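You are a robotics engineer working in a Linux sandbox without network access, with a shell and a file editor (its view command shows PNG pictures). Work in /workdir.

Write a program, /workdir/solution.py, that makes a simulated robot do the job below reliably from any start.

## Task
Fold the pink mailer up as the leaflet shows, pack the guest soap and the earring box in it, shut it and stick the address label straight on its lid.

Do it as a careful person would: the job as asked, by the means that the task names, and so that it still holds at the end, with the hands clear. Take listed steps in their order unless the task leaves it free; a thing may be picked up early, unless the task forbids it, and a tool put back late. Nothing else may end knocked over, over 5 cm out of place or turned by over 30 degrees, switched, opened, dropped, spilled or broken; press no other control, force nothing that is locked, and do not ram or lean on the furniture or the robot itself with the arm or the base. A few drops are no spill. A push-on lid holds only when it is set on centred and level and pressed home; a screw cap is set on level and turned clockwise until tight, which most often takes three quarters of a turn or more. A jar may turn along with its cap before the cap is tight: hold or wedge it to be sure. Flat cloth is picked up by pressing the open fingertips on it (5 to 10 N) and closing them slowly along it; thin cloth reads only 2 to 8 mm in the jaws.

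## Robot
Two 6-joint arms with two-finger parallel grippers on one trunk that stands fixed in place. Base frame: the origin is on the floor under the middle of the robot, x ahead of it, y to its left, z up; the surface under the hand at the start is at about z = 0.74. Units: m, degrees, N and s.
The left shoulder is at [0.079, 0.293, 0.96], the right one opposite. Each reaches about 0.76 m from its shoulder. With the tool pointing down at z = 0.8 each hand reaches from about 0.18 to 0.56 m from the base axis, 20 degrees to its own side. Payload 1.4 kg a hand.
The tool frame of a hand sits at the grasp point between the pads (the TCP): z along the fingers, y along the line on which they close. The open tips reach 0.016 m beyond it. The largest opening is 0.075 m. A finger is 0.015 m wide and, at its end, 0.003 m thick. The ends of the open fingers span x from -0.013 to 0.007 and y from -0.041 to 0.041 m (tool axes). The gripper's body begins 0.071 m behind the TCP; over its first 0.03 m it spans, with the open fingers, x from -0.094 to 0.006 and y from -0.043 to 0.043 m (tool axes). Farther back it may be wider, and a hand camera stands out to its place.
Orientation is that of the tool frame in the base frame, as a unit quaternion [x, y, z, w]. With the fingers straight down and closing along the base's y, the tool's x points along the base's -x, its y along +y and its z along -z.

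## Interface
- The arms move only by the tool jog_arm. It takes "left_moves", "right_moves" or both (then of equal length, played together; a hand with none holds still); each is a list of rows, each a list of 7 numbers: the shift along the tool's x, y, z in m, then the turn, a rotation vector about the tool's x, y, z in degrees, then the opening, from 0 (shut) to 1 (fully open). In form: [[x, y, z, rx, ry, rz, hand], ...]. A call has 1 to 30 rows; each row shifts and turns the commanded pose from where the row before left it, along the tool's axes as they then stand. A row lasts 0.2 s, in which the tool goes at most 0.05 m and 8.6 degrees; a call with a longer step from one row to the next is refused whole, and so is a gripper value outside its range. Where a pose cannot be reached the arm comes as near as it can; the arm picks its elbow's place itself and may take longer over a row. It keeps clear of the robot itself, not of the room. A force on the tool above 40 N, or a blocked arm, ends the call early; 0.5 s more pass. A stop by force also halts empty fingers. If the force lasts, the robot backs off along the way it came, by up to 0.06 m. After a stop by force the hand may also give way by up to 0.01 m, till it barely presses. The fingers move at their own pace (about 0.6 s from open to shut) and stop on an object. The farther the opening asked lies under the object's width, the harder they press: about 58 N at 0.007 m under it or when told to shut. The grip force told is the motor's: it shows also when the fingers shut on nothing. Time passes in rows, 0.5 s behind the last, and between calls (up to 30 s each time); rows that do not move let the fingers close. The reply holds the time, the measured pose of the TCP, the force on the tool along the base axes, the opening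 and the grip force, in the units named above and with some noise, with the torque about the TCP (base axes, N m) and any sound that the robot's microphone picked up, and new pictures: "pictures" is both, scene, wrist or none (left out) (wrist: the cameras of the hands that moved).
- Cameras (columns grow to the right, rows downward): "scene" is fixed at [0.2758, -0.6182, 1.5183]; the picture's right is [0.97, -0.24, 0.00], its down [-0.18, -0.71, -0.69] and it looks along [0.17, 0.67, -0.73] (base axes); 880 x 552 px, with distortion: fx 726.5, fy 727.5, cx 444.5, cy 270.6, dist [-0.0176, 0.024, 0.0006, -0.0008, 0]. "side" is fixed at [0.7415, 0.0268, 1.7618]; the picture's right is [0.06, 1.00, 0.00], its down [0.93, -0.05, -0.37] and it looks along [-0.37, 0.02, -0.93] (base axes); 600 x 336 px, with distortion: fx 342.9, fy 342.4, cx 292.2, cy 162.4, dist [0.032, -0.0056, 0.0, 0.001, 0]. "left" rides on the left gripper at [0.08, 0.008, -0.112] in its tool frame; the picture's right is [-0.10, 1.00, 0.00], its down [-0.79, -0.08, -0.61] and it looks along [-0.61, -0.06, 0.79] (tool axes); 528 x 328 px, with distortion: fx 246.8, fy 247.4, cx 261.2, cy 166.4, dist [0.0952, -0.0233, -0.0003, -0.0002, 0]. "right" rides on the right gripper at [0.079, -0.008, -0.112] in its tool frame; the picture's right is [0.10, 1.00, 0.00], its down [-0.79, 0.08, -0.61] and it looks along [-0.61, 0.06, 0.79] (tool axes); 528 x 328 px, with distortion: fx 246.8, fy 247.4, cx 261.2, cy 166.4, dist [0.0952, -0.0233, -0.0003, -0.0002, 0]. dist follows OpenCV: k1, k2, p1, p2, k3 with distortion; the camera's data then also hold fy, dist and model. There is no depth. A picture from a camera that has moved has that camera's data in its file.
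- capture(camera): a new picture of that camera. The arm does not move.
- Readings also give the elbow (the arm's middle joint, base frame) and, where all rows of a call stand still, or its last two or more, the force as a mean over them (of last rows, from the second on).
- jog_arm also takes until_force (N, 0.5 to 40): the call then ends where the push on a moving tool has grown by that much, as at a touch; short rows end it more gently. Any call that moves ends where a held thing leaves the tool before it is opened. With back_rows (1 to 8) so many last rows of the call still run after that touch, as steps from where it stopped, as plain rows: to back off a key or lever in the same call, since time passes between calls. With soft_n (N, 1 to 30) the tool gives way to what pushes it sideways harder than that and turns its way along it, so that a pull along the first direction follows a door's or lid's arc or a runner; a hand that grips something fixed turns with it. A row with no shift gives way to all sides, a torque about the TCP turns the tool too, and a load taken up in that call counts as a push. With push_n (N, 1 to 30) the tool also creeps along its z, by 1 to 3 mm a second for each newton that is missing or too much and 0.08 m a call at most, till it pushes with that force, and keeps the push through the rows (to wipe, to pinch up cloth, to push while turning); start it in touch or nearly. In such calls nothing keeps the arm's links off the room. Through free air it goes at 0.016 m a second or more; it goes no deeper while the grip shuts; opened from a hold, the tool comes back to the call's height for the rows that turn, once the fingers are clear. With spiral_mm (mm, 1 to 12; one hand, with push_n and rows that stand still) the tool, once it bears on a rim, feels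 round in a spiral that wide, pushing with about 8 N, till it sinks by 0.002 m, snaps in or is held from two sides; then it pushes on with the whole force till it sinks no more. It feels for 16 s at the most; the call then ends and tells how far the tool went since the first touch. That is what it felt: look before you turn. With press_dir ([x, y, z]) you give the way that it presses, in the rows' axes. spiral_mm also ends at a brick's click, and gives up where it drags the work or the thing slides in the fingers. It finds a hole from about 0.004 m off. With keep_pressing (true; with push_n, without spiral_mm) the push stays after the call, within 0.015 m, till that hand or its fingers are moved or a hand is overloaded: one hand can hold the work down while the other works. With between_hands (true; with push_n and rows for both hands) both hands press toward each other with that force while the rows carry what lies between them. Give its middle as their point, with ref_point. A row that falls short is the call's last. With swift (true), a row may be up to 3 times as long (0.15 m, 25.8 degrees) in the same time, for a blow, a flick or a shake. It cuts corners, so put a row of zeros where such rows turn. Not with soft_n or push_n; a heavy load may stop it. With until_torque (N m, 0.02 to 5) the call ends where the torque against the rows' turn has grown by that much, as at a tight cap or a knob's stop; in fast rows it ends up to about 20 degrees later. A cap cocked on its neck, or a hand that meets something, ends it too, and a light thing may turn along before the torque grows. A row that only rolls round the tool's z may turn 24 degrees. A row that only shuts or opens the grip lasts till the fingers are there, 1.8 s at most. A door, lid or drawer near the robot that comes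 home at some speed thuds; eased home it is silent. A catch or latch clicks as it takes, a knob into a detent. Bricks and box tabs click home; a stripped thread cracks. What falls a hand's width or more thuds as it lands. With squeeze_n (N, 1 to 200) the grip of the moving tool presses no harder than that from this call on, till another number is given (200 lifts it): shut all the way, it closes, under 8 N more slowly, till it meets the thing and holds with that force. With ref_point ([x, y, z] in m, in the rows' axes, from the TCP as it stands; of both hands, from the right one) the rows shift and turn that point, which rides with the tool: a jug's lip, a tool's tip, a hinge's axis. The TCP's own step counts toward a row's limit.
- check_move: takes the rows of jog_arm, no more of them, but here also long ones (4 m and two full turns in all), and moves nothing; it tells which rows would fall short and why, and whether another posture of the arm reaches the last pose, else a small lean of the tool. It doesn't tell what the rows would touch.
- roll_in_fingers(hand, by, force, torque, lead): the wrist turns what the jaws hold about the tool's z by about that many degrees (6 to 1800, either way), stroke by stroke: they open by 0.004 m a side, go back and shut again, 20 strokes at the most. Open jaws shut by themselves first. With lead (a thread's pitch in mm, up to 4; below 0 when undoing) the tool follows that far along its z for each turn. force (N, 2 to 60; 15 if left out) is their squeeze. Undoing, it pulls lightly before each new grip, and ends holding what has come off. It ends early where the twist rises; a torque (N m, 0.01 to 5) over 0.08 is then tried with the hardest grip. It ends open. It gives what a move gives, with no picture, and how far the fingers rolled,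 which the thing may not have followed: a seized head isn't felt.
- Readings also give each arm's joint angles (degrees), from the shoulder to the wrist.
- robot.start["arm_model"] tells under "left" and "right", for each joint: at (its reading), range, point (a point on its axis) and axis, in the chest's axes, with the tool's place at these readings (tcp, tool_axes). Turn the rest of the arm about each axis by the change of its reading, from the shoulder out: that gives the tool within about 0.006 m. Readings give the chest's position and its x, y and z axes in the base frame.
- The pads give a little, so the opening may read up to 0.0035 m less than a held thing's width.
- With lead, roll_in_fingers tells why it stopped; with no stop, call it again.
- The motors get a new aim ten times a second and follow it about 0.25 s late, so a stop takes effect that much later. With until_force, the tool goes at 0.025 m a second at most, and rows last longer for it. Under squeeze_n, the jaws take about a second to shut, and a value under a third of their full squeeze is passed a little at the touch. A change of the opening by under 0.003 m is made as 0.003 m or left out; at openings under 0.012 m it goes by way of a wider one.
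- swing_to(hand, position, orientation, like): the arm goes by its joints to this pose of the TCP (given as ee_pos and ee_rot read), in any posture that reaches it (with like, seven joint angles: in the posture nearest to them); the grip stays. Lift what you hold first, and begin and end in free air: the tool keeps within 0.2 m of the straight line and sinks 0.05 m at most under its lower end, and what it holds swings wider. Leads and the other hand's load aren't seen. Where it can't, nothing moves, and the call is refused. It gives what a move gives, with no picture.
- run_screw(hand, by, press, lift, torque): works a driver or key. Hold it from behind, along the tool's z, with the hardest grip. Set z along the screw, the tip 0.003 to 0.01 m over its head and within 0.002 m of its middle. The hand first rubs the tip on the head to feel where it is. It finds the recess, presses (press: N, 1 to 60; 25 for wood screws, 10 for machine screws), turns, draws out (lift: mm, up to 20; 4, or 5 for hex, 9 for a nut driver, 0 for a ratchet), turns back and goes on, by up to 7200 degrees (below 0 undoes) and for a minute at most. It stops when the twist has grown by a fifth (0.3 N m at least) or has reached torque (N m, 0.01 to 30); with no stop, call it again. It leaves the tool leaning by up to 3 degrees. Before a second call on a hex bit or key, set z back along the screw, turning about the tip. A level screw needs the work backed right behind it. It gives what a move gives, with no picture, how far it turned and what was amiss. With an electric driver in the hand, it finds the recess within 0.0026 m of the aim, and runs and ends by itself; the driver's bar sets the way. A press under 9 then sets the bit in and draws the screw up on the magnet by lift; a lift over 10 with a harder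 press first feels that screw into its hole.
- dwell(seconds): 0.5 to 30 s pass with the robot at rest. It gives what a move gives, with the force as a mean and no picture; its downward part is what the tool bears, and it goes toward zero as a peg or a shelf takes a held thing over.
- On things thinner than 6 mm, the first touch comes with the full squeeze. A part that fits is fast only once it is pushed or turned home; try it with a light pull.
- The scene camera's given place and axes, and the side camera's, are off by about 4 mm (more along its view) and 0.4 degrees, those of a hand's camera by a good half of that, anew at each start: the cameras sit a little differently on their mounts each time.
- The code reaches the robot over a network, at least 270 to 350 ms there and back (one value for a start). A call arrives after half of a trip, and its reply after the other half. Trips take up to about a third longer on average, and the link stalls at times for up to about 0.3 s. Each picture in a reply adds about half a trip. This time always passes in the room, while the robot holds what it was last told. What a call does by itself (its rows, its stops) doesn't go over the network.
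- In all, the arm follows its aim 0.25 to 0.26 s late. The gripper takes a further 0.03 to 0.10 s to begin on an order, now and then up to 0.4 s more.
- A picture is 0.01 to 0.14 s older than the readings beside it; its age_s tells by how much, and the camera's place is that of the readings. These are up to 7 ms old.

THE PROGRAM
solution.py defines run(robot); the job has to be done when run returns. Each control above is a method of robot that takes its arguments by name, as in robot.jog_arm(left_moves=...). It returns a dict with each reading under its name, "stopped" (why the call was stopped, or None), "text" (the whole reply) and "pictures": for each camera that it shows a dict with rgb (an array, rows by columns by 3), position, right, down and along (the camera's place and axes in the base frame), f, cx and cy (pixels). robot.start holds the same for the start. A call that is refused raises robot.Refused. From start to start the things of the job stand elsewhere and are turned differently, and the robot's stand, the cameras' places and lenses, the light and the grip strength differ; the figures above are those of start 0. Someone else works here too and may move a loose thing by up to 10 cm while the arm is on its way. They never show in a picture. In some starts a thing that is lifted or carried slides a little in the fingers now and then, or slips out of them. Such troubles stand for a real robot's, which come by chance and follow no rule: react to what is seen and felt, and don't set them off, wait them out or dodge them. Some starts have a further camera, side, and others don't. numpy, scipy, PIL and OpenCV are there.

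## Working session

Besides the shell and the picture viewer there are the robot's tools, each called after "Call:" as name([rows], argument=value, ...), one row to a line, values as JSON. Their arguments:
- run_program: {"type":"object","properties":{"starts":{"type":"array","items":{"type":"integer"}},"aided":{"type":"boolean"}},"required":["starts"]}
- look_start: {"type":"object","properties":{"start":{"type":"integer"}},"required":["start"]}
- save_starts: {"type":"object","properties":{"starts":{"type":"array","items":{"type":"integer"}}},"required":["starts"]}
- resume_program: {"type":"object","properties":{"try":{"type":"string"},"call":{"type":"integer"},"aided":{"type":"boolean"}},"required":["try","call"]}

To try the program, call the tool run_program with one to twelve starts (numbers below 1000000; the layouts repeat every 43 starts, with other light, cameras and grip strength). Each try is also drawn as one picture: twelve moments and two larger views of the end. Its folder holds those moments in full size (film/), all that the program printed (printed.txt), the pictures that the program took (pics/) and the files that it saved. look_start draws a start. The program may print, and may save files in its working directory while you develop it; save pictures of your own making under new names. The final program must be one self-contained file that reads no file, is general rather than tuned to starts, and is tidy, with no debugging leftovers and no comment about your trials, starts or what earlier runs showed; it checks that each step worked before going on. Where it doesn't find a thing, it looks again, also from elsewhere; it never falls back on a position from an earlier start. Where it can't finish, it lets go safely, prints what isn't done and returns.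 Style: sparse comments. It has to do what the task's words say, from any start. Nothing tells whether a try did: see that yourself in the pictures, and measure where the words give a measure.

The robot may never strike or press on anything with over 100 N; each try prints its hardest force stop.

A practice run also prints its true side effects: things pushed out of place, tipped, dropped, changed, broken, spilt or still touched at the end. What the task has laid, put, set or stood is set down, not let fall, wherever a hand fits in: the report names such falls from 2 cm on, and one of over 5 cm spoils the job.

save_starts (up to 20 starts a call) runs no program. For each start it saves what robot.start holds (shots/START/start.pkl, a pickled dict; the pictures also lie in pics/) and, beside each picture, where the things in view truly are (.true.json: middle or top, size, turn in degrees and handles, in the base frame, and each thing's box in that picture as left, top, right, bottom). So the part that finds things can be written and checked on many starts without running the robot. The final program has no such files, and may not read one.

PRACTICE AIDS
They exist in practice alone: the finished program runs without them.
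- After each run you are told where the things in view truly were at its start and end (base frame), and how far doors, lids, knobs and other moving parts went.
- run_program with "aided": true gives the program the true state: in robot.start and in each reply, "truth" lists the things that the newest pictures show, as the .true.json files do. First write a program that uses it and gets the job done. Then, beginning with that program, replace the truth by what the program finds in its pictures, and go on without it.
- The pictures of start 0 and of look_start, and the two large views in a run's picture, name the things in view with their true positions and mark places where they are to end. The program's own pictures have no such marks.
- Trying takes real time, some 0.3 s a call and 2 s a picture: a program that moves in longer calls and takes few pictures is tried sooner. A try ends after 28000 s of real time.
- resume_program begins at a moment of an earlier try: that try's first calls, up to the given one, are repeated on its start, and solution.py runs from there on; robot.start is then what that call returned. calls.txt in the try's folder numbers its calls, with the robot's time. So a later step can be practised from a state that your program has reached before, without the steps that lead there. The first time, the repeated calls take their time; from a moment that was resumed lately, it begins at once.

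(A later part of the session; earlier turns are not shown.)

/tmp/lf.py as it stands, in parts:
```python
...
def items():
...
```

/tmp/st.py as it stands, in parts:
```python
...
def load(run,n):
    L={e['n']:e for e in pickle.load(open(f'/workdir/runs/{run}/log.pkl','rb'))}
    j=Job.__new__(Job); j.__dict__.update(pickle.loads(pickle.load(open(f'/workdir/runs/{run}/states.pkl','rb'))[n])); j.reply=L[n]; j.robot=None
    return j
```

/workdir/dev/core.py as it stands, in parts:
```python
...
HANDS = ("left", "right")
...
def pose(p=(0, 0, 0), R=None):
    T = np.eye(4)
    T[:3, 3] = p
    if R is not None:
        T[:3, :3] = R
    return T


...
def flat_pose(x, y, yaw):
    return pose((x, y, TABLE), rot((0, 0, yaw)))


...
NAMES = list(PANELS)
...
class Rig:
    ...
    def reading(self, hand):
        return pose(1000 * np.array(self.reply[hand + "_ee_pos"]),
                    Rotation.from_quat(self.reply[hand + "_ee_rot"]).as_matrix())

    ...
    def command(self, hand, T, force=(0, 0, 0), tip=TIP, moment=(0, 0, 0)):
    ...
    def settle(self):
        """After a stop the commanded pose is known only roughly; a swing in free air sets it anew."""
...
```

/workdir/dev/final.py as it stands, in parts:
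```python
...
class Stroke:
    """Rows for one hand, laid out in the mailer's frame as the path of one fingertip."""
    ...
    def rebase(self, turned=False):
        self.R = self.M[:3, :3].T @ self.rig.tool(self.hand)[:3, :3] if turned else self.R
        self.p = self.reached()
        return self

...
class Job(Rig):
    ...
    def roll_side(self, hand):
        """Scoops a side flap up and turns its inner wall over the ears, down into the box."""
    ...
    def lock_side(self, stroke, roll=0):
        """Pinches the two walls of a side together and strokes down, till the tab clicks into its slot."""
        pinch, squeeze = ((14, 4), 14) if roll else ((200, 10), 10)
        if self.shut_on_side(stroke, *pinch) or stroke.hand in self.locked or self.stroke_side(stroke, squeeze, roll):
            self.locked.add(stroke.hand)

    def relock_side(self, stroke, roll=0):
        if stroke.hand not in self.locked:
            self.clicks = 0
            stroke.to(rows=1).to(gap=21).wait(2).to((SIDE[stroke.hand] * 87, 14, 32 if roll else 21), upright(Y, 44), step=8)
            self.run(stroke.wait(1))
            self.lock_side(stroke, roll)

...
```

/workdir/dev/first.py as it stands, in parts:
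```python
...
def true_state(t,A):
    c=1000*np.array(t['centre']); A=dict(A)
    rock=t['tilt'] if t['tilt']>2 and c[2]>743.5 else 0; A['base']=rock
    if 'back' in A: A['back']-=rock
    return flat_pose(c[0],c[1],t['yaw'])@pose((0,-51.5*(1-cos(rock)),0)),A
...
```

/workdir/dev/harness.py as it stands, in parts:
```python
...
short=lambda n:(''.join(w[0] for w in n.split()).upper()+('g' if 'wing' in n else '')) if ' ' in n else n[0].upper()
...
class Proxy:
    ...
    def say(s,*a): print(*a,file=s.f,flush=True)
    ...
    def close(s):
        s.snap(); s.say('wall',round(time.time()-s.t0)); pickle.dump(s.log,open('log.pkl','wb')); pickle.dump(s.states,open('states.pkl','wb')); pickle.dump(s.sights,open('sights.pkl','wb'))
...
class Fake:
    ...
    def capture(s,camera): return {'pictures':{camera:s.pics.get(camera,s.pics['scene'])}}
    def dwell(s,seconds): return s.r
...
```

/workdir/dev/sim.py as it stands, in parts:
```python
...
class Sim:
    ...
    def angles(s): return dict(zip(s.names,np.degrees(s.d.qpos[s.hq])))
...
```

Call:
run_program(starts=[489], aided=true)

```text
start 489: the program ran to its end; ended at 28 s after 9 calls; force stops 0; side effects: none; picture: runs/077_start489/film.png
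truly, at the start (base frame, m): pink mailer middle [0.402, -0.146, 0.741], turned -65.0 degrees; guest soap middle [0.253, 0.086, 0.749], turned 37.0 degrees; pink mailer inside top [0.406, -0.144, 0.743], turned -65.0 degrees; earring box middle [0.35, 0.159, 0.749], turned -101.0 degrees; address label middle [0.356, -0.455, 0.815], turned -99.0 degrees; pink mailer front wall middle [0.329, -0.181, 0.741], turned to 0.0 degrees (shut 90.0, open 0.0); pink mailer left inner wall middle [0.321, 0.027, 0.741], turned to -0.0 degrees (shut 90.0, open 0.0); pink mailer left wall top middle [0.335, -0.003, 0.741], turned to -0.0 degrees (shut 90.0, open 0.0); pink mailer right front ear middle [0.378, -0.282, 0.741], turned to -0.0 degrees (shut 90.0, open 0.0); pink mailer left outer wall middle [0.349, -0.033, 0.741], turned to -0.0 degrees (shut 90.0, open 0.0); pink mailer left front ear middle [0.281, -0.078, 0.741], turned to -0.0 degrees (shut 90.0, open 0.0); pink mailer right outer wall middle [0.455, -0.258, 0.741], turned to -0.0 degrees (shut 90.0, open 0.0); pink mailer left back ear middle [0.427, -0.009, 0.741], turned to 0.0 degrees (shut 90.0, open 0.0); pink mailer right wall top middle [0.47, -0.288, 0.741], turned to -0.0 degrees (shut 90.0, open 0.0); pink mailer right inner wall middle [0.484, -0.318, 0.741], turned to -0.0 degrees (shut 90.0, open 0.0); pink mailer back wall middle [0.477, -0.11, 0.741], turned to -0.0 degrees (shut 90.0, open 0.0)
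truly, at the end (base frame, m): pink mailer middle [0.402, -0.146, 0.741], turned -65.0 degrees; guest soap middle [0.253, 0.086, 0.749], turned 37.0 degrees; pink mailer inside top [0.406, -0.144, 0.743], turned -65.0 degrees; earring box middle [0.35, 0.159, 0.749], turned -101.0 degrees; address label middle [0.356, -0.455, 0.815], turned -99.0 degrees; label feeder middle [0.406, -0.463, 0.777], turned -99.0 degrees; pink mailer left inner wall middle [0.321, 0.027, 0.741], turned to -0.0 degrees (shut 90.0, open 0.0); pink mailer left wall top middle [0.335, -0.003, 0.741], turned to -0.0 degrees (shut 90.0, open 0.0); pink mailer right front ear middle [0.378, -0.282, 0.741], turned to -0.0 degrees (shut 90.0, open 0.0); pink mailer left back ear middle [0.427, -0.009, 0.741], turned to 0.0 degrees (shut 90.0, open 0.0); pink mailer left outer wall middle [0.349, -0.033, 0.741], turned to -0.0 degrees (shut 90.0, open 0.0); pink mailer right wall top middle [0.47, -0.288, 0.741], turned to -0.0 degrees (shut 90.0, open 0.0); pink mailer right inner wall middle [0.484, -0.318, 0.741], turned to -0.0 degrees (shut 90.0, open 0.0); pink mailer right outer wall middle [0.455, -0.258, 0.741], turned to -0.0 degrees (shut 90.0, open 0.0); pink mailer left lid wing middle [0.504, 0.018, 0.741], turned to 0.0 degrees (shut 90.0, open 0.0); pink mailer left front ear middle [0.281, -0.078, 0.741], turned to -0.0 degrees (shut 90.0, open 0.0)
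truly, parts that move: pink mailer front wall turns from 90 (shut) to 0 (open) degrees: 0 at the start, 0 to 0 on the way, 0 at the end; pink mailer left inner wall turns from 90 (shut) to 0 (open) degrees: -0 at the start, -0 to -0 on the way, -0 at the end; pink mailer left wall top turns from 90 (shut) to 0 (open) degrees: -0 at the start, -0 to -0 on the way, -0 at the end; pink mailer right front ear turns from 90 (shut) to 0 (open) degrees: -0 at the start, -0 to -0 on the way, -0 at the end; pink mailer left outer wall turns from 90 (shut) to 0 (open) degrees: -0 at the start, -0 to -0 on the way, -0 at the end; pink mailer left front ear turns from 90 (shut) to 0 (open) degrees: -0 at the start, -0 to -0 on the way, -0 at the end; pink mailer right outer wall turns from 90 (shut) to 0 (open) degrees: -0 at the start, -0 to -0 on the way, -0 at the end; pink mailer left back ear turns from 90 (shut) to 0 (open) degrees: 0 at the start, 0 to 0 on the way, 0 at the end
```

```bash
cd /workdir && cp dev/final_075.py solution.py; tail -8 runs/077_start489/log.txt | cut -c1-250
```

```text
   find label 0.84 [ 8 -9 -2]
7 23s seek:1246 r[112.7 -88.  240.1] F[2 4 1] w0.0 M(5,-7,-2) B=-0 F=0 LFE=-0 LI=-0 LW=-0 RBE=0 RFE=-0 RI=-0 RT=-0 RW=-0
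8 25s seek:1247 r[ 259.5 -192.7  201.4] F[-4 -2 -1] w0.0 M(5,-7,-2) F=0 LBE=0 LI=-0 LT=-0 LWg=0 RBE=0 RFE=-0 RI=-0 RT=-0 RW=-0
   find label 0.90 [-6 -2  0]
9 28s retreat:309 l[-198.4   57.7  168.3] F[-1 -1  0] w0.0 r[ 162.2 -126.6  166.8] F[2 2 1] w0.0 M(5,-7,-2) LBE=0 LFE=-0 LI=-0 LT=-0 LW=-0 LWg=0 RFE=-0 RI=-0 RT=-0 RW=-0
   seeF 0.93 0.0s [-2  2  0]
## prepare 28s [ 406.4 -136.1] -63 202.0 [696. -90.]
wall 20
```

```bash
cd /workdir && grep -n "def __init__" -A14 dev/core.py | sed -n '/self.robot/,+10p' | head -24; cat > dev/exp489.py <<'EOF'
import sys; sys.path.insert(0,'/workdir/dev')
from first import *
class J(Dev,Job): FORCE=(); HELP=False
def boot(robot,n,free=HANDS):
    p=Proxy(robot,n); j=J.__new__(J); S=pickle.load(open('/workdir/runs/077_start489/states.pkl','rb')); j.__dict__.update(pickle.loads(S[max(S)])); j.robot=p; p.job=j
    j.M=flat_pose(400,10,-90); j.reply=p.dwell(seconds=0.5); p.fresh={}
    for h in HANDS: j.aim[h]=j.reading(h); j.gap[h]=0
    for c in ('scene','side','left','right'): p.capture(camera=c)
    M,A=true_state(p.fresh['pink mailer'],p.A); j.M=j.bias@M; j.angles.update(A); j.work=j.M
    j.loose=set(NAMES)-{'tuck','left wing','right wing'}; j.adrift=set(free); j.settle(); p.force=True
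    p.say('BOOT',{short(k):round(v,1) for k,v in A.items()})
    return j
def go(robot,n,f,free=HANDS):
    j=boot(robot,n,free)
    try: f(j)
    except Exception: j.robot.say(traceback.format_exc()[-900:])
    j.robot.close()
EOF
cat > solution.py <<'EOF'
import sys; sys.path.insert(0,'/workdir/dev')
from exp489 import *
def f(j):
    hold=Stroke(j,'right',np.eye(3)).rebase(True); hold.force=-14*Z
    j.aim['right']=j.command('right',hold.pose(hold.p,hold.R,0),j.M[:3,:3]@hold.force)
    s=j.roll_side('left'); j.lock_side(s)
    j.relock_side(s,0)
def run(robot): go(robot,112,f,['left'])
EOF
```

```text
753-        self.robot = robot
754-        self.reply = robot.start
755-        axes = Rotation.from_matrix(np.array(self.reply["chest axes"]).T).as_matrix()
756-        chest = pose(1000 * np.array(self.reply["chest position"]), axes)
757-        self.arms = {h: Arm(self.reply["arm_model"][h], chest) for h in HANDS}
758-        self.aim = {h: self.reading(h) for h in HANDS}
759-        self.gap = {h: OPEN for h in HANDS}
760-        self.adrift = set()
761-        self.clicks = 0
762-        self.tints = {}
763-        self.floor = dict.fromkeys(HANDS, 0.0)
```

Call:
resume_program(try="076_start489", call=112, aided=true)

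```text
start 489: the program crashed; ended at 390 s after 1 calls; force stops 0; side effects: order mailer right back ear is still touched; order mailer right dust is still touched; picture: runs/078_start489/film.png
truly, at the start (base frame, m): pink mailer middle [0.402, -0.146, 0.741], turned -65.0 degrees; guest soap middle [0.253, 0.086, 0.749], turned 37.0 degrees; pink mailer inside top [0.406, -0.144, 0.743], turned -65.0 degrees; earring box middle [0.35, 0.159, 0.749], turned -101.0 degrees; address label middle [0.356, -0.455, 0.815], turned -99.0 degrees; pink mailer front wall middle [0.329, -0.181, 0.741], turned to 0.0 degrees (shut 90.0, open 0.0); pink mailer left inner wall middle [0.321, 0.027, 0.741], turned to -0.0 degrees (shut 90.0, open 0.0); pink mailer left wall top middle [0.335, -0.003, 0.741], turned to -0.0 degrees (shut 90.0, open 0.0); pink mailer right front ear middle [0.378, -0.282, 0.741], turned to -0.0 degrees (shut 90.0, open 0.0); pink mailer left outer wall middle [0.349, -0.033, 0.741], turned to -0.0 degrees (shut 90.0, open 0.0); pink mailer left front ear middle [0.281, -0.078, 0.741], turned to -0.0 degrees (shut 90.0, open 0.0); pink mailer right outer wall middle [0.455, -0.258, 0.741], turned to -0.0 degrees (shut 90.0, open 0.0); pink mailer left back ear middle [0.427, -0.009, 0.741], turned to 0.0 degrees (shut 90.0, open 0.0); pink mailer right wall top middle [0.47, -0.288, 0.741], turned to -0.0 degrees (shut 90.0, open 0.0); pink mailer right inner wall middle [0.484, -0.318, 0.741], turned to -0.0 degrees (shut 90.0, open 0.0); pink mailer back wall middle [0.477, -0.11, 0.741], turned to -0.0 degrees (shut 90.0, open 0.0)
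truly, at the end (base frame, m): pink mailer middle [0.389, 0.005, 0.741], turned -97.0 degrees; guest soap middle [0.396, 0.317, 0.749], turned 158.0 degrees; pink mailer inside top [0.393, 0.005, 0.743], turned -97.0 degrees; earring box middle [0.548, 0.317, 0.749], turned -111.0 degrees; address label middle [0.356, -0.455, 0.815], turned -99.0 degrees; pink mailer right back ear middle [0.41, -0.089, 0.772], turned to 87.3 degrees (shut 90.0, open 0.0); pink mailer right outer wall middle [0.375, -0.113, 0.758], turned to 33.4 degrees (shut 90.0, open 0.0); pink mailer right front ear middle [0.351, -0.079, 0.77], turned to 95.0 degrees (shut 90.0, open 0.0); pink mailer right wall top middle [0.372, -0.141, 0.777], turned to 1.0 degrees (shut 90.0, open 0.0); pink mailer right lid wing middle [0.438, -0.106, 0.852], turned to 0.0 degrees (shut 90.0, open 0.0); pink mailer right inner wall middle [0.368, -0.167, 0.796], turned to 1.1 degrees (shut 90.0, open 0.0); pink mailer back wall middle [0.443, -0.001, 0.772], turned to 84.8 degrees (shut 90.0, open 0.0); pink mailer left front ear middle [0.372, 0.097, 0.77], turned to 91.2 degrees (shut 90.0, open 0.0); pink mailer front wall middle [0.339, 0.011, 0.772], turned to 92.3 degrees (shut 90.0, open 0.0); pink mailer lid middle [0.45, -0.002, 0.852], turned to 0.1 degrees (shut 90.0, open 0.0); pink mailer left wall top middle [0.407, 0.152, 0.777], turned to 1.0 degrees (shut 90.0, open 0.0)
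truly, parts that move: pink mailer front wall turns from 90 (shut) to 0 (open) degrees: 0 at the start, 0 to 153.6 on the way, 92.3 at the end; pink mailer left inner wall turns from 90 (shut) to 0 (open) degrees: -0 at the start, -0 to 6.6 on the way, 1.1 at the end; pink mailer left wall top turns from 90 (shut) to 0 (open) degrees: -0 at the start, -0.1 to 7.4 on the way, 1 at the end; pink mailer right front ear turns from 90 (shut) to 0 (open) degrees: -0 at the start, -54.1 to 172 on the way, 95 at the end; pink mailer left outer wall turns from 90 (shut) to 0 (open) degrees: -0 at the start, -0 to 73.7 on the way, 33.3 at the end; pink mailer left front ear turns from 90 (shut) to 0 (open) degrees: -0 at the start, -54.1 to 172 on the way, 91.2 at the end; pink mailer right outer wall turns from 90 (shut) to 0 (open) degrees: -0 at the start, -0 to 73.4 on the way, 33.4 at the end; pink mailer left back ear turns from 90 (shut) to 0 (open) degrees: 0 at the start, 0 to 172 on the way, 89.7 at the end
Traceback (most recent call last):
  File "solution.py", line 8, in run
    def run(robot): go(robot,112,f,['left'])
                    ~~^^^^^^^^^^^^^^^^^^^^^^
  File "/workdir/dev/exp489.py", line 14, in go
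    j=boot(robot,n,free)
  File "/workdir/dev/exp489.py", line 6, in boot
    j.M=flat_pose(400,10,-90); j.reply=p.dwell(seconds=0.5); p.fresh={}
                                       ~~~~~~~^^^^^^^^^^^^^
  File "/workdir/dev/harness.py", line 64, in call
    s.note(name,r,k); r=dict(r); r['pictures']={} if strip else dict(r.get('pictures') or {}); return r
    ~~~~~~^^^^^^^^^^
  File "/workdir/dev/harness.py", line 77, in note
    keep=j.reply; j.reply=s.last
         ^^^^^^^
AttributeError: 'J' object has no attribute 'reply'
```

```bash
cd /workdir && cp solution.py /tmp/x1.py; cp dev/final_075.py solution.py; cat runs/078_start489/log.txt | cut -c1-260
```

```text
(no output)
```

```bash
cd /workdir; cmp solution.py dev/final_075.py; ls runs | tail -30; cat dev/exp489.py; cat /tmp/x1.py; wc -l dev/*.py
```

```text
072_start399
073_start352
074_start419
074_start420
074_start422
074_start423
074_start424
074_start425
074_start426
074_start427
074_start429
074_start431
074_start438
074_start444
075_start473
075_start476
075_start477
075_start478
075_start479
075_start480
075_start482
075_start483
075_start484
075_start486
075_start488
075_start489
076_start489
077_start489
078_start489
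zz
import sys; sys.path.insert(0,'/workdir/dev')
from first import *
class J(Dev,Job): FORCE=(); HELP=False
def boot(robot,n,free=HANDS):
    p=Proxy(robot,n); j=J.__new__(J); S=pickle.load(open('/workdir/runs/077_start489/states.pkl','rb')); j.__dict__.update(pickle.loads(S[max(S)])); j.robot=p; p.job=j
    j.M=flat_pose(400,10,-90); j.reply=p.dwell(seconds=0.5); p.fresh={}
    for h in HANDS: j.aim[h]=j.reading(h); j.gap[h]=0
    for c in ('scene','side','left','right'): p.capture(camera=c)
    M,A=true_state(p.fresh['pink mailer'],p.A); j.M=j.bias@M; j.angles.update(A); j.work=j.M
    j.loose=set(NAMES)-{'tuck','left wing','right wing'}; j.adrift=set(free); j.settle(); p.force=True
    p.say('BOOT',{short(k):round(v,1) for k,v in A.items()})
    return j
def go(robot,n,f,free=HANDS):
    j=boot(robot,n,free)
    try: f(j)
    except Exception: j.robot.say(traceback.format_exc()[-900:])
    j.robot.close()
import sys; sys.path.insert(0,'/workdir/dev')
from exp489 import *
def f(j):
    hold=Stroke(j,'right',np.eye(3)).rebase(True); hold.force=-14*Z
    j.aim['right']=j.command('right',hold.pose(hold.p,hold.R,0),j.M[:3,:3]@hold.force)
    s=j.roll_side('left'); j.lock_side(s)
    j.relock_side(s,0)
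def run(robot): go(robot,112,f,['left'])
     10 dev/boot.py
      6 dev/build.py
     24 dev/common.py
    946 dev/core.py
    623 dev/core_ctx11.py
    628 dev/core_ctx14.py
    661 dev/core_ctx16.py
    702 dev/core_ctx17a.py
    917 dev/core_ctx18a.py
    921 dev/core_ctx19a.py
    921 dev/core_ctx21a.py
    932 dev/core_ctx22a.py
    940 dev/core_ctx25a.py
    940 dev/core_ctx26a.py
    942 dev/core_ctx27a.py
      5 dev/dry.py
     22 dev/events.py
     17 dev/evload.py
     18 dev/evs2.py
     29 dev/evt.py
     28 dev/evt2.py
     15 dev/evt3.py
     96 dev/exp.py
     17 dev/exp489.py
   2476 dev/final.py
   2358 dev/final_062.py
   2418 dev/final_068.py
   2476 dev/final_074.py
   2476 dev/final_075.py
    130 dev/first.py
    118 dev/first_ctx14.py
     94 dev/first_ctx16.py
     29 dev/fric.py
     26 dev/geom.py
    136 dev/harness.py
   1527 dev/job.py
    564 dev/job_ctx10.py
    584 dev/job_ctx11.py
    600 dev/job_ctx12.py
    649 dev/job_ctx14.py
    903 dev/job_ctx15.py
    972 dev/job_ctx16.py
    967 dev/job_ctx17a.py
   1210 dev/job_ctx18a.py
   1229 dev/job_ctx19a.py
   1302 dev/job_ctx21a.py
   1337 dev/job_ctx22a.py
   1400 dev/job_ctx23a.py
   1412 dev/job_ctx24a.py
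   1415 dev/job_ctx25a.py
   1454 dev/job_ctx26a.py
   1473 dev/job_ctx27a.py
    392 dev/job_ctx9.py
    155 dev/job_old.py
     24 dev/kfit.py
     24 dev/kin.py
     60 dev/lab_exp.py
     74 dev/lib.py
     18 dev/local.py
     59 dev/outl.py
      8 dev/pics.py
     16 dev/replay.py
     30 dev/scan.py
     20 dev/sheet.py
     20 dev/show.py
    148 dev/sim.py
      4 dev/sol_hybrid.py
     22 dev/stiff.py
     15 dev/summ.py
     37 dev/synth.py
     26 dev/t_fing.py
     15 dev/t_fing2.py
    156 dev/track_old.py
     35 dev/wfit.py
  43453 total
```

```bash
cd /workdir; grep -n "def \|^class " dev/job.py; cat /tmp/latch.py
```

```text
13:def dotted(*corners):
32:class Stroke:
35:    def __init__(self, rig, hand, R, side=(0, 0, 0), gap=0.0, frame=None):
43:    def M(self):
46:    def tip(self, R, gap):
49:    def pose(self, p, R, gap):
52:    def add(self, rows):
58:    def arrive(self, p, height=90, step=25.0):
65:    def to(self, p=None, R=None, gap=None, force=(0, 0, 0), step=12.0, rows=1, moment=(0, 0, 0)):
82:    def reached(self):
85:    def touched(self, height):
92:    def stay(self):
96:    def rebase(self, turned=False):
101:    def by(self, d, **how):
104:    def wait(self, rows):
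108:class Crease:
111:    def __init__(self, origin, inward, length):
114:    def point(self, u, z):
117:    def along(self, angle):
120:    def arc(self, angle, radius):
123:    def tilted(self, R, tilt):
127:def keep_step(strokes):
132:def upright(body, lean):
136:def label_tab(R):
141:def label_way(R, height):
147:def peeling(R, p, roll):
154:def side_creases(*hands):
158:def turned_like(P, like, name):
164:def on_lid(lid, x, y=196):
168:class Job(Rig):
169:    def __init__(self, robot):
178:    def note(self, trouble):
182:    def find_blank(self):
192:    def sight(self, calibration, hand, rough):
207:    def calibrate(self):
231:    def track(self, sights, unsure, starts=()):
237:    def locate(self, *unsure, free=False):
258:    def watch(self, *strokes, unsure=(), **options):
262:    def rock(self, up):
267:    def run(self, *strokes, **options):
274:    def pin(self, hand, p, force=9, height=100, lean=25, tilt=8, heading=0, above=14, down=True):
284:    def aside(self, hand, beyond=0):
303:    def retreat(self):
321:    def give_up(self):
328:    def clear(self, *unsure):
332:    def stance(self, hand, crease, body, lean, *keys):
340:    def catch(self, hand, crease, R, pin, push=6):
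352:    def brace(self, pin, stroke, share=0.6):
357:    def lag(self, stroke, pin, ahead):
361:    def chase(self, stroke, pin, most, within=6):
372:    def carry(self, stroke, pin, crease, R, keys):
379:    def let_up(self, stroke, pin, crease, start=155):
386:    def fold_back_ear(self, hand, thrust=10):
408:    def crease_back(self, hand):
419:    def scoop(self, hand, crease, R, u, z, tilt=29):
427:    def fold_front(self, hand):
470:    def crease_side(self, hand):
488:    def fold_front_ear(self, hand):
518:    def take_back_ear(self, hand, angle, spot, lean):
527:    def astray(self, goal, shift, turn):
531:    def haul(self, goal, *strokes):
543:    def square(self):
549:    def turn_back(self, stroke, by, steps=10, force=3):
554:    def trim_back(self, stroke):
564:    def raise_back(self, hand):
586:    def trim_front(self, hold):
600:    def roll_side(self, hand):
621:    def side_bend(self, hand):
624:    def astride_side(self, hand):
633:    def shut_on_side(self, stroke, squeeze, force=4):
641:    def stroke_side(self, stroke, squeeze, roll):
653:    def lock_side(self, stroke, roll=0):
659:    def relock_side(self, stroke, roll=0):
666:    def let_go(self, stroke, gap=30):
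670:    def first_side(self):
685:    def build_walls(self):
704:    def in_panel(self, name):
707:    def lid_axes(self, hand, lean):
712:    def hold_lid(self, hand):
725:    def flap_keys(self, hand, hinge, out, lean, radius):
730:        def key(angle, more=0, gap=0):
736:    def leave(self, stroke, way):
742:    def fold_tuck(self):
767:    def fold_wing(self, hand, holder):
793:    def open_wings(self):
796:    def fold_wings(self):
808:    def pin_wall(self, hand):
822:    def open_lid(self, hand):
838:    def shut_lid(self, hand):
844:        def key(lid, tuck, gap, radius=38, share=1):
885:    def press_lid(self):
901:    def tip_back(self):
918:    def lid_angle(self):
921:    def tucked(self):
924:    def close_lid(self):
936:    def grips(self, name, leans, skews=(0,)):
947:    def take(self, name, leans, skews=(0,)):
974:    def holds(self, name):
977:    def bear(self, name, stroke, **options):
982:    def put(self, name, stroke, height):
988:    def berth(self, P, way):
994:    def parking(self, name, way):
1001:    def park(self, name, spot):
1012:    def pack(self, name):
1026:    def lay_in(self, name, R):
1036:    def stow(self, name, stroke):
1040:    def inside(self, name):
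1051:    def packed(self, name):
1056:    def shift_back(self, name):
1065:    def intrusions(self, P):
1070:    def intrusion(self, P):
1073:    def place_for(self, zone, least, turn):
1080:    def way_to(self, goal, cell=20, notch=7.5):
1113:    def slide(self, way, pads, presses, lean, tilt=0):
1147:    def slide_axes(self, hand, tips, lean, tilt, ease):
1149:        def crowding(axes):
1162:    def treads(self, tips, slack=0):
1168:    def leg(self, way, slack):
1180:    def bring_blank(self):
1193:    def bring_box(self, goal):
1201:    def survey(self):
1218:    def spot(self, name, views, centre, half):
1229:    def seek(self, name, views, guess=None):
1254:    def until(self, done, step, *args, creases=(), tries=3):
1271:    def recentre(self):
1281:    def crease(self, name, angle, step, *args, also=(), tries=4):
1284:    def keep_near(self, goal, shift, turn, step, *args, tries=3):
1294:    def prepare(self):
1305:    def arrange(self):
1310:    def make_creases(self):
1323:    def make_walls(self):
1335:    def keep_box(self):
1338:    def fill(self):
1344:    def shut(self):
1355:    def label_plan(self):
1380:    def label_pin(self, F, others):
1393:    def away(self, hand):
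1397:    def take_label(self, R, lay):
1432:    def on_feeder(self):
1437:    def label_miss(self, R, height):
1448:    def lay_label(self, R):
1473:    def smooth_label(self):
1483:    def label_fit(self):
1489:    def apply_label(self):
1498:    def label(self):
1510:def run(robot):
import sys,pickle,glob; sys.path.insert(0,'/workdir/dev')
from first import *
for d in sorted(sum([glob.glob(f'/workdir/runs/{a}*') for a in sys.argv[1:]],[])):
    try: L=pickle.load(open(d+'/log.pkl','rb'))
    except Exception: continue
    out=[]; prev=''
    for e in L:
        t=e['tag'].split(':')[0]; A=e.get('A',{}); kw=e.get('kw',{})
        h='left' if 'left_moves' in kw else 'right'
        if 'click' in str(e.get('heard','')): out.append('CLICK'+h[0])
        if t=='watch' and prev=='roll_side': out.append(f"|{h[0]} F{A['front']:.0f} B{A['back']:.0f} T{A[h+' top']:.0f} I{A[h+' inner']:.0f}")
        elif t in('shut_on_side','stroke_side') and t!=prev: out.append(f"{t[:2]}{h[0]}{A[h+' top']:.0f}")
        prev=t
    print(d[-3:],*out)
```

```bash
cd /workdir; sed -n 1,345p dev/job.py
```

```text
from core import *

FEEDER, LID = 75.0, 64.0
PACK_LEAN = 32
# Things are gripped a little before their middle, so that they reach the back wall while the hand stays off the lid.
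GRIP = -3
# Width between the jaws, length and height; and places in the mailer.
SIZES = {"guest soap": (45, 70, 18), "earring box": (50, 50, 18), "label": (90, 66, 0)}
PACKING = {"guest soap": (-33, 16, 0), "earring box": (31, 14, 0)}
LID_FLAPS = ("tuck", "left wing", "right wing")


def dotted(*corners):
    return panel_rim(list(corners), 15, 0)[:, 0]


# Places on the flat blank for the fingertips that slide it.
PADS = np.array([(s * x, y, CARD) for s in (-1, 1) for x, y in (
    (196, 24), (196, -24), (130, 24), (130, -24), (113, -78), (113, 78), (108, 165), (50, -82), (45, 238), (55, 185), (55, 82), (55, 0))])
LABEL_PLACE = pose(20 * X)
LABEL_RIM = panel_rim(rectangle(45, 33)) * (1, 1, 0)
BOX_RIM = dotted(*rectangle(95, 53))
LEAFLET = [(-190, -25, 0), (190, -25, 0), (190, 110, 300), (-190, 110, 300)]

# For each part of the work: where the blank or a low part of a hand comes, the least x that leaves
# the hands room before the robot's base, and the mailer's turn.
CREASING = np.r_[OUTLINE[::3, 0], dotted((135, -120), (280, -110), (297, -20), (285, 40), (205, 115), (135, 128))], 345, 0
ROLLING = dotted((135, -160), (262, -160), (262, -15), (245, 25), (222, 54), (135, 54)), 390, 0
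CLOSING = dotted((93, -52), (240, 30), (235, 70), (200, 88), (93, 88)), 395, -5


class Stroke:
    """Rows for one hand, laid out in the mailer's frame as the path of one fingertip."""

    def __init__(self, rig, hand, R, side=(0, 0, 0), gap=0.0, frame=None):
        self.rig, self.hand, self.frame = rig, hand, frame
        self.finger = np.sign(np.round(R[:, 1] @ side, 3))
        self.p, self.R, self.gap, self.force = None, R, gap, np.zeros(3)
        self.path, self.gaps, self.forces = [], [], []
        self.floor, self.moment = rig.floor[hand], np.zeros(3)

    @property
    def M(self):
        return self.rig.M if self.frame is None else self.frame

    def tip(self, R, gap):
        return vec(np.clip(-1 - 30 * R[2, 0], -5, 4.5), self.finger * gap / 2, 16)

    def pose(self, p, R, gap):
        return placed(self.M, p + self.floor * Z, R, self.tip(R, gap))

    def add(self, rows):
        self.path += rows
        self.gaps += [self.gap] * len(rows)
        self.forces += [self.force] * len(rows)
        return self

    def arrive(self, p, height=90, step=25.0):
        gap, self.gap, self.p = self.gap, self.rig.gap[self.hand], np.asarray(p, float)
        self.add(self.rig.rise(self.hand, TABLE + height, step))
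        self.gap = gap
        start = self.path[-1] if self.path else None
        return self.add(self.rig.cross(self.hand, self.pose(p, self.R, gap), TABLE + height, step, start))

    def to(self, p=None, R=None, gap=None, force=(0, 0, 0), step=12.0, rows=1, moment=(0, 0, 0)):
        p = self.p if p is None else np.asarray(p, float)
        R, gap = self.R if R is None else R, self.gap if gap is None else gap
        p0, R0, gap0, force0, moment0, turn = self.p, self.R, self.gap, self.force, self.moment, rotvec(R @ self.R.T)
        sizes = np.linalg.norm(p - p0) / step, np.linalg.norm(turn) / 7, abs(gap - gap0) / 20, rows
        arm, near = self.rig.arms[self.hand], self.rig.joints(self.hand)
        bend = arm.joints_near(self.pose(p, R, gap), near, TIP) - arm.joints_near(self.pose(p0, R0, gap0), near, TIP)
        count = int(np.ceil(max(*sizes, abs(bend[:4]).max() / max(4, step / 3)) - 1e-6))
        for s in np.arange(1, count + 1) / count:
            self.p, self.R = p0 + s * (p - p0), rot(s * turn) @ R0
            self.gap, self.force = gap0 + s * (gap - gap0), force0 + s * (force - force0)
            self.moment, axes = moment0 + s * (moment - moment0), self.M[:3, :3]
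            T = self.rig.command(self.hand, self.pose(self.p, self.R, self.gap),
                                 axes @ self.force, self.tip(self.R, self.gap), axes @ self.moment)
            self.add(self.rig.line(self.hand, [T], 45, 8.4, self.path[-1] if self.path else None))
        return self

    def reached(self):
        return at(inv(self.M) @ self.rig.tool(self.hand), self.tip(self.R, self.gap)) - self.floor * Z

    def touched(self, height):
        """Takes heights from here on from the surface that the fingertip presses on."""
        error = self.reached()[2] - height
        self.floor, self.p = self.floor + error, self.p - error * Z
        sunk = 0.19 * (-self.force[2] - 10)
        self.rig.floor[self.hand] = np.clip((self.rig.floor[self.hand] + self.floor + sunk) / 2, -6, 6)

    def stay(self):
        """Goes on from where the fingertip now is."""
        self.p = self.reached() * (1, 1, 0) + self.p * Z

    def rebase(self, turned=False):
        self.R = self.M[:3, :3].T @ self.rig.tool(self.hand)[:3, :3] if turned else self.R
        self.p = self.reached()
        return self

    def by(self, d, **how):
        return self.to(self.p + d, **how)

    def wait(self, rows):
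        return self.to(force=self.force, rows=rows, moment=self.moment)


class Crease:
    """A crease of the flat blank, and the upright plane in which its flap is folded."""

    def __init__(self, origin, inward, length):
        self.origin, self.inward, self.length = vec(*origin, 0), inward, length

    def point(self, u, z):
        return self.origin + u * self.inward + z * Z

    def along(self, angle):
        return Z * sin(angle) - self.inward * cos(angle)

    def arc(self, angle, radius):
        return self.origin + Z * CARD / 2 + radius * self.along(angle)

    def tilted(self, R, tilt):
        return rot(np.cross(self.inward, Z) * tilt) @ R


def keep_step(strokes):
    for stroke in strokes:
        stroke.add(stroke.path[-1:] * (max(len(other.path) for other in strokes) - len(stroke.path)))


def upright(body, lean):
    return facing(leaning((body, lean)), body)


def label_tab(R):
    """Where on the label's free edge a hand with these axes pinches it: at the corner toward its own bulk."""
    return vec(-32 * np.sign(R[0, 2] + 0.8 * R[0, 0]), -22, 0) + 3 * unit(R[:, 2] * (1, 1, 0))


def label_way(R, height):
    """The fingertips at the label's edge, drawn back from it, and lifted clear."""
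    p, back = label_tab(R) + (height - 10 * R[2, 2] + 83 * abs(R[0, 1])) * Z, -unit(R[:, 2] * (1, 1, 0))
    return p, p + 32 * back, p + 45 * back + 40 * Z, p + 45 * Z


def peeling(R, p, roll):
    """The fingertips' place and axes after they have rolled the label's pinched corner up."""
    side = np.sign(p[0])
    T = about(vec(15 * side, 0, FEEDER), -side * roll * Y)
    return at(T, p), T[:3, :3] @ R


def side_creases(*hands):
    return [f"{hand} {name}" for hand in hands for name in ("wall", "top", "inner")]


def turned_like(P, like, name):
    """Of a block's poses that look the same, the one nearest to like."""
    turn = wrap(yaw_of(P) - yaw_of(like), 90 if SIZES[name][0] == SIZES[name][1] else 180)
    return flat_pose(*P[:2, 3], yaw_of(like) + turn)


def on_lid(lid, x, y=196):
    return at(panel_poses({"back": 90, "lid": lid})["lid"], (x, y, 0))


class Job(Rig):
    def __init__(self, robot):
        super().__init__(robot)
        self.angles = dict.fromkeys(NAMES, 0.0)
        self.loose, self.locked, self.pinched, self.things = set(), set(), set(), {}
        self.M = self.work = self.feeder = self.leaflet = self.edge = None
        self.walled = self.pressed = self.propped = self.laid = False
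        self.bearing = dict.fromkeys(HANDS, 10)
        self.label_axes, self.grip_height, self.attempt, self.lost, self.doubts = None, 6, 0, 0, []

    def note(self, trouble):
        print(f"trying again: {trouble}")
        return trouble

    def find_blank(self):
        view = self.view("scene")
        grid = table_grid((430, 0), 400, 8, CARD)
        _, M = match_blank(view, grid, range(0, 360, 6))
        T, _, _ = view.fit(inv(view.T) @ M, OUTLINE, (12, 7, 4, 3), [30] * 3 + [2] * 3)
        M = view.T @ T
        ray = M[:3, 3] - view.T[:3, 3]
        self.M = flat_pose(*(M[:3, 3] + ray * (TABLE - M[2, 3]) / ray[2] / 2)[:2], yaw_of(M))
        self.balance("scene", self.M)

    def sight(self, calibration, hand, rough):
        """Adds a hand's picture of the flat blank and of its own fingers to the calibration."""
        view = self.view(hand)
        given = view.T
        calibration.add_fingers(hand, view, self.reading(hand))
        view.T, M = self.camera(hand, view), self.M
        if rough:
            grid = table_grid(M[:2, 3], 330, 5, CARD)
            _, M = match_blank(view, grid, yaw_of(M) + np.arange(-12, 13, 3))
        reaches = (22, 14, 8, 5, 3, 3) if rough else (12, 7, 4, 3)
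        T, info, good = view.fit(inv(view.T) @ M, OUTLINE, reaches, [25] * 3 + [5] * 3)
        if good.sum() > 40:
            calibration.add(hand, self.joints(hand), given, T, info)
        return good.sum() > 40

    def calibrate(self):
        """Returns whether both hands saw the blank well, and in one place."""
        calibration, seen = Calibration(self.arms), dict.fromkeys(HANDS, 0)
        calibration.new_place(self.M, (7, 7, 0.6))
        centre = flat_pose(np.clip(self.M[0, 3], 380, 500), np.clip(self.M[1, 3], -70, 70), -90)
        for k, (p, lean, body) in enumerate((
                ((170, -40, 170), [], (-0.8, 0.6)),
                ((175, 40, 110), [(-X, 15)], (-1, -0.4)),
                ((120, -110, 110), [(-X, 30)], (0, 1)),
                ((175, -20, 100), [(Y, 30)], (-1, 0.1)))):
            paths = {}
            for h, s in SIDE.items():
                flip = vec(s, 1, 1)
                R = facing(leaning(*lean) * flip, vec(*body, 0) * flip)
                paths[h] = self.cross(h, self.eased(h, placed(centre, p * flip, R)), TABLE + 100)
            self.play(paths, dict.fromkeys(HANDS, OPEN), rest=1, pictures="wrist")
            for h in HANDS:
                seen[h] += self.sight(calibration, h, rough=not seen[h])
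            self.M = calibration.solve()
            for h in HANDS:
                if seen[h] and h not in self.tints:
                    self.balance(h, self.M)
        return min(seen.values()) > 2 and np.mean(calibration.misfit) < 40

    def track(self, sights, unsure, starts=()):
        tracker = Tracker(sights, self.M, self.angles, self.loose)
        if starts:
            tracker.search(starts)
        return tracker.follow(unsure), tracker

    def locate(self, *unsure, free=False):
        """Brings the mailer's place and angles up to date. The creases named may stand at any angle."""
        self.loose |= set(unsure)
        sights = lambda: [Sight(self.look(hand), (1, 0.3) if free else (2, 0.8)) for hand in HANDS]
        fits = [self.track(sights(), unsure)]
        best = lambda: max(fits, key=lambda fit: fit[0])
        if best()[0] < 0.58:
            self.reply = self.robot.dwell(seconds=3)
            fits += [self.track(sights(), unsure, starts) for starts in ((), [self.M])]
        if best()[0] < 0.58 and free:
            starts = [self.M @ pose(R=rot(Z * turn)) for turn in (0, 45, -45, 110, -110, 180)]
            fits += [self.track(sights(), NAMES), self.track(sights() + [Sight(self.look("scene"), (5, 0.5))], unsure, starts)]
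        share, tracker = best()
        self.lost = 0 if share > (0.35 if free else 0.48) else self.lost + 1
        if not self.lost:
            self.M, self.angles = tracker.M, dict(zip(NAMES, tracker.angles))
            self.loose |= {name for name, leeway in zip(NAMES, tracker.leeway) if leeway > 2}
        elif free or self.lost > 1:
            raise Trouble("the mailer is not to be seen")
        return share

    def watch(self, *strokes, unsure=(), **options):
        self.run(*strokes, pictures="wrist", **options)
        self.locate(*unsure)

    def rock(self, up):
        """Expects the base to rock up on the back crease, as when the back wall is pinned, or to lie flat."""
        bend = self.angles["base"] + self.angles["back"]
        self.angles.update(base=bend * up, back=bend * (not up))

    def run(self, *strokes, **options):
        paths = {s.hand: s.path for s in strokes}
        gaps = {s.hand: [self.gap[s.hand]] + s.gaps for s in strokes}
        for s in strokes:
            s.path, s.gaps, s.forces = [], [], []
        self.play(paths, gaps, **options)

    def pin(self, hand, p, force=9, height=100, lean=25, tilt=8, heading=0, above=14, down=True):
        """Shut fingers, leaning away from the other hand, that press on the card."""
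        inward = -SIDE[hand] * X
        R = facing(leaning((inward, lean), (Y, tilt)), inward * cos(heading) + Y * sin(heading))
        p = vec(*p, CARD)[:3]
        high = pose(Z * above) @ placed(self.M, p, R)
        R = self.M[:3, :3].T @ self.eased(hand, high)[:3, :3]
        stroke = Stroke(self, hand, R).arrive(p + (above - CARD) * Z, height)
        return stroke.to(p, step=6).to(force=-Z * force, rows=2) if down else stroke

    def aside(self, hand, beyond=0):
        """Takes a hand, with shut fingers, to where it is out of the way and sees the whole mailer."""
        s = SIDE[hand]
        if self.angles["back"] > 60:
            p, R = (s * (185 + beyond), -72, 195), upright(-s * X, 30)
        else:
            p, R = (s * 205, -40, 165), upright(vec(-s * cos(25), sin(25), 0), 22)
        for share in (0, 0.35, 0.7, 1):
            square = flat_pose(*(self.M[:2, 3] + share * (vec(400, 0) - self.M[:2, 3])), -90)
            try:
                axes = square[:3, :3].T @ self.eased(hand, placed(square, p, R))[:3, :3]
                stroke = Stroke(self, hand, axes, gap=self.gap[hand], frame=square).arrive(p, 120)
                break
            except Unreachable:
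                if share == 1:
                    raise
        stroke.gap = 0
        return stroke.wait(1 + int(self.gap[hand] / 40))

    def retreat(self):
        holding = {hand: self.width(hand) + 22 for hand in HANDS if self.gap[hand] < self.width(hand) - 1.5}
        if holding:
            self.play({}, holding, rest=2, squeeze_n=200)
        for tries_left in (2, 1, 0):
            try:
                self.run(*(self.aside(hand) for hand in HANDS), pictures="wrist", squeeze_n=200)
                break
            except Blocked:
                if not tries_left:
                    raise
        for hand in HANDS:
            drift = offset(inv(self.aim[hand]) @ self.reading(hand))
            if np.linalg.norm(drift[:3]) > 9 or np.linalg.norm(drift[3:]) > 3:
                self.aim[hand] = self.reading(hand)
                self.adrift.add(hand)
        self.settle()

    def give_up(self):
        for step in (self.retreat, lambda: self.play({h: self.rise(h, TABLE + 190) for h in HANDS})):
            try:
                return step()
            except Exception as trouble:
                print(f"drawing the hands back: {trouble}")

    def clear(self, *unsure):
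        self.retreat()
        self.locate(*unsure, *self.loose & {"base", "back"}, free=True)

    def stance(self, hand, crease, body, lean, *keys):
        """Tool axes for work on a crease: leaning along it no more than it takes to reach the keys (u, z, tilt)."""
        for lean in range(lean, 40, 3):
            R = upright(body, lean)
            if self.reaches(hand, *(placed(self.M, crease.point(u, z), crease.tilted(R, tilt)) for u, z, tilt in keys)):
                return R
        raise Unreachable("a flap is out of reach")

    def catch(self, hand, crease, R, pin, push=6):
        """Sets one fingertip on the table and lets it slide up against a flat flap's cut edge."""
        length = crease.length
        stroke = Stroke(self, hand, crease.tilted(R, 4), -crease.inward, OPEN)
        stroke.arrive(crease.point(-length - 6, 10), 70).to(crease.point(-length - 6, -2), force=-7 * Z, step=5)
        self.run(stroke.wait(1))
```

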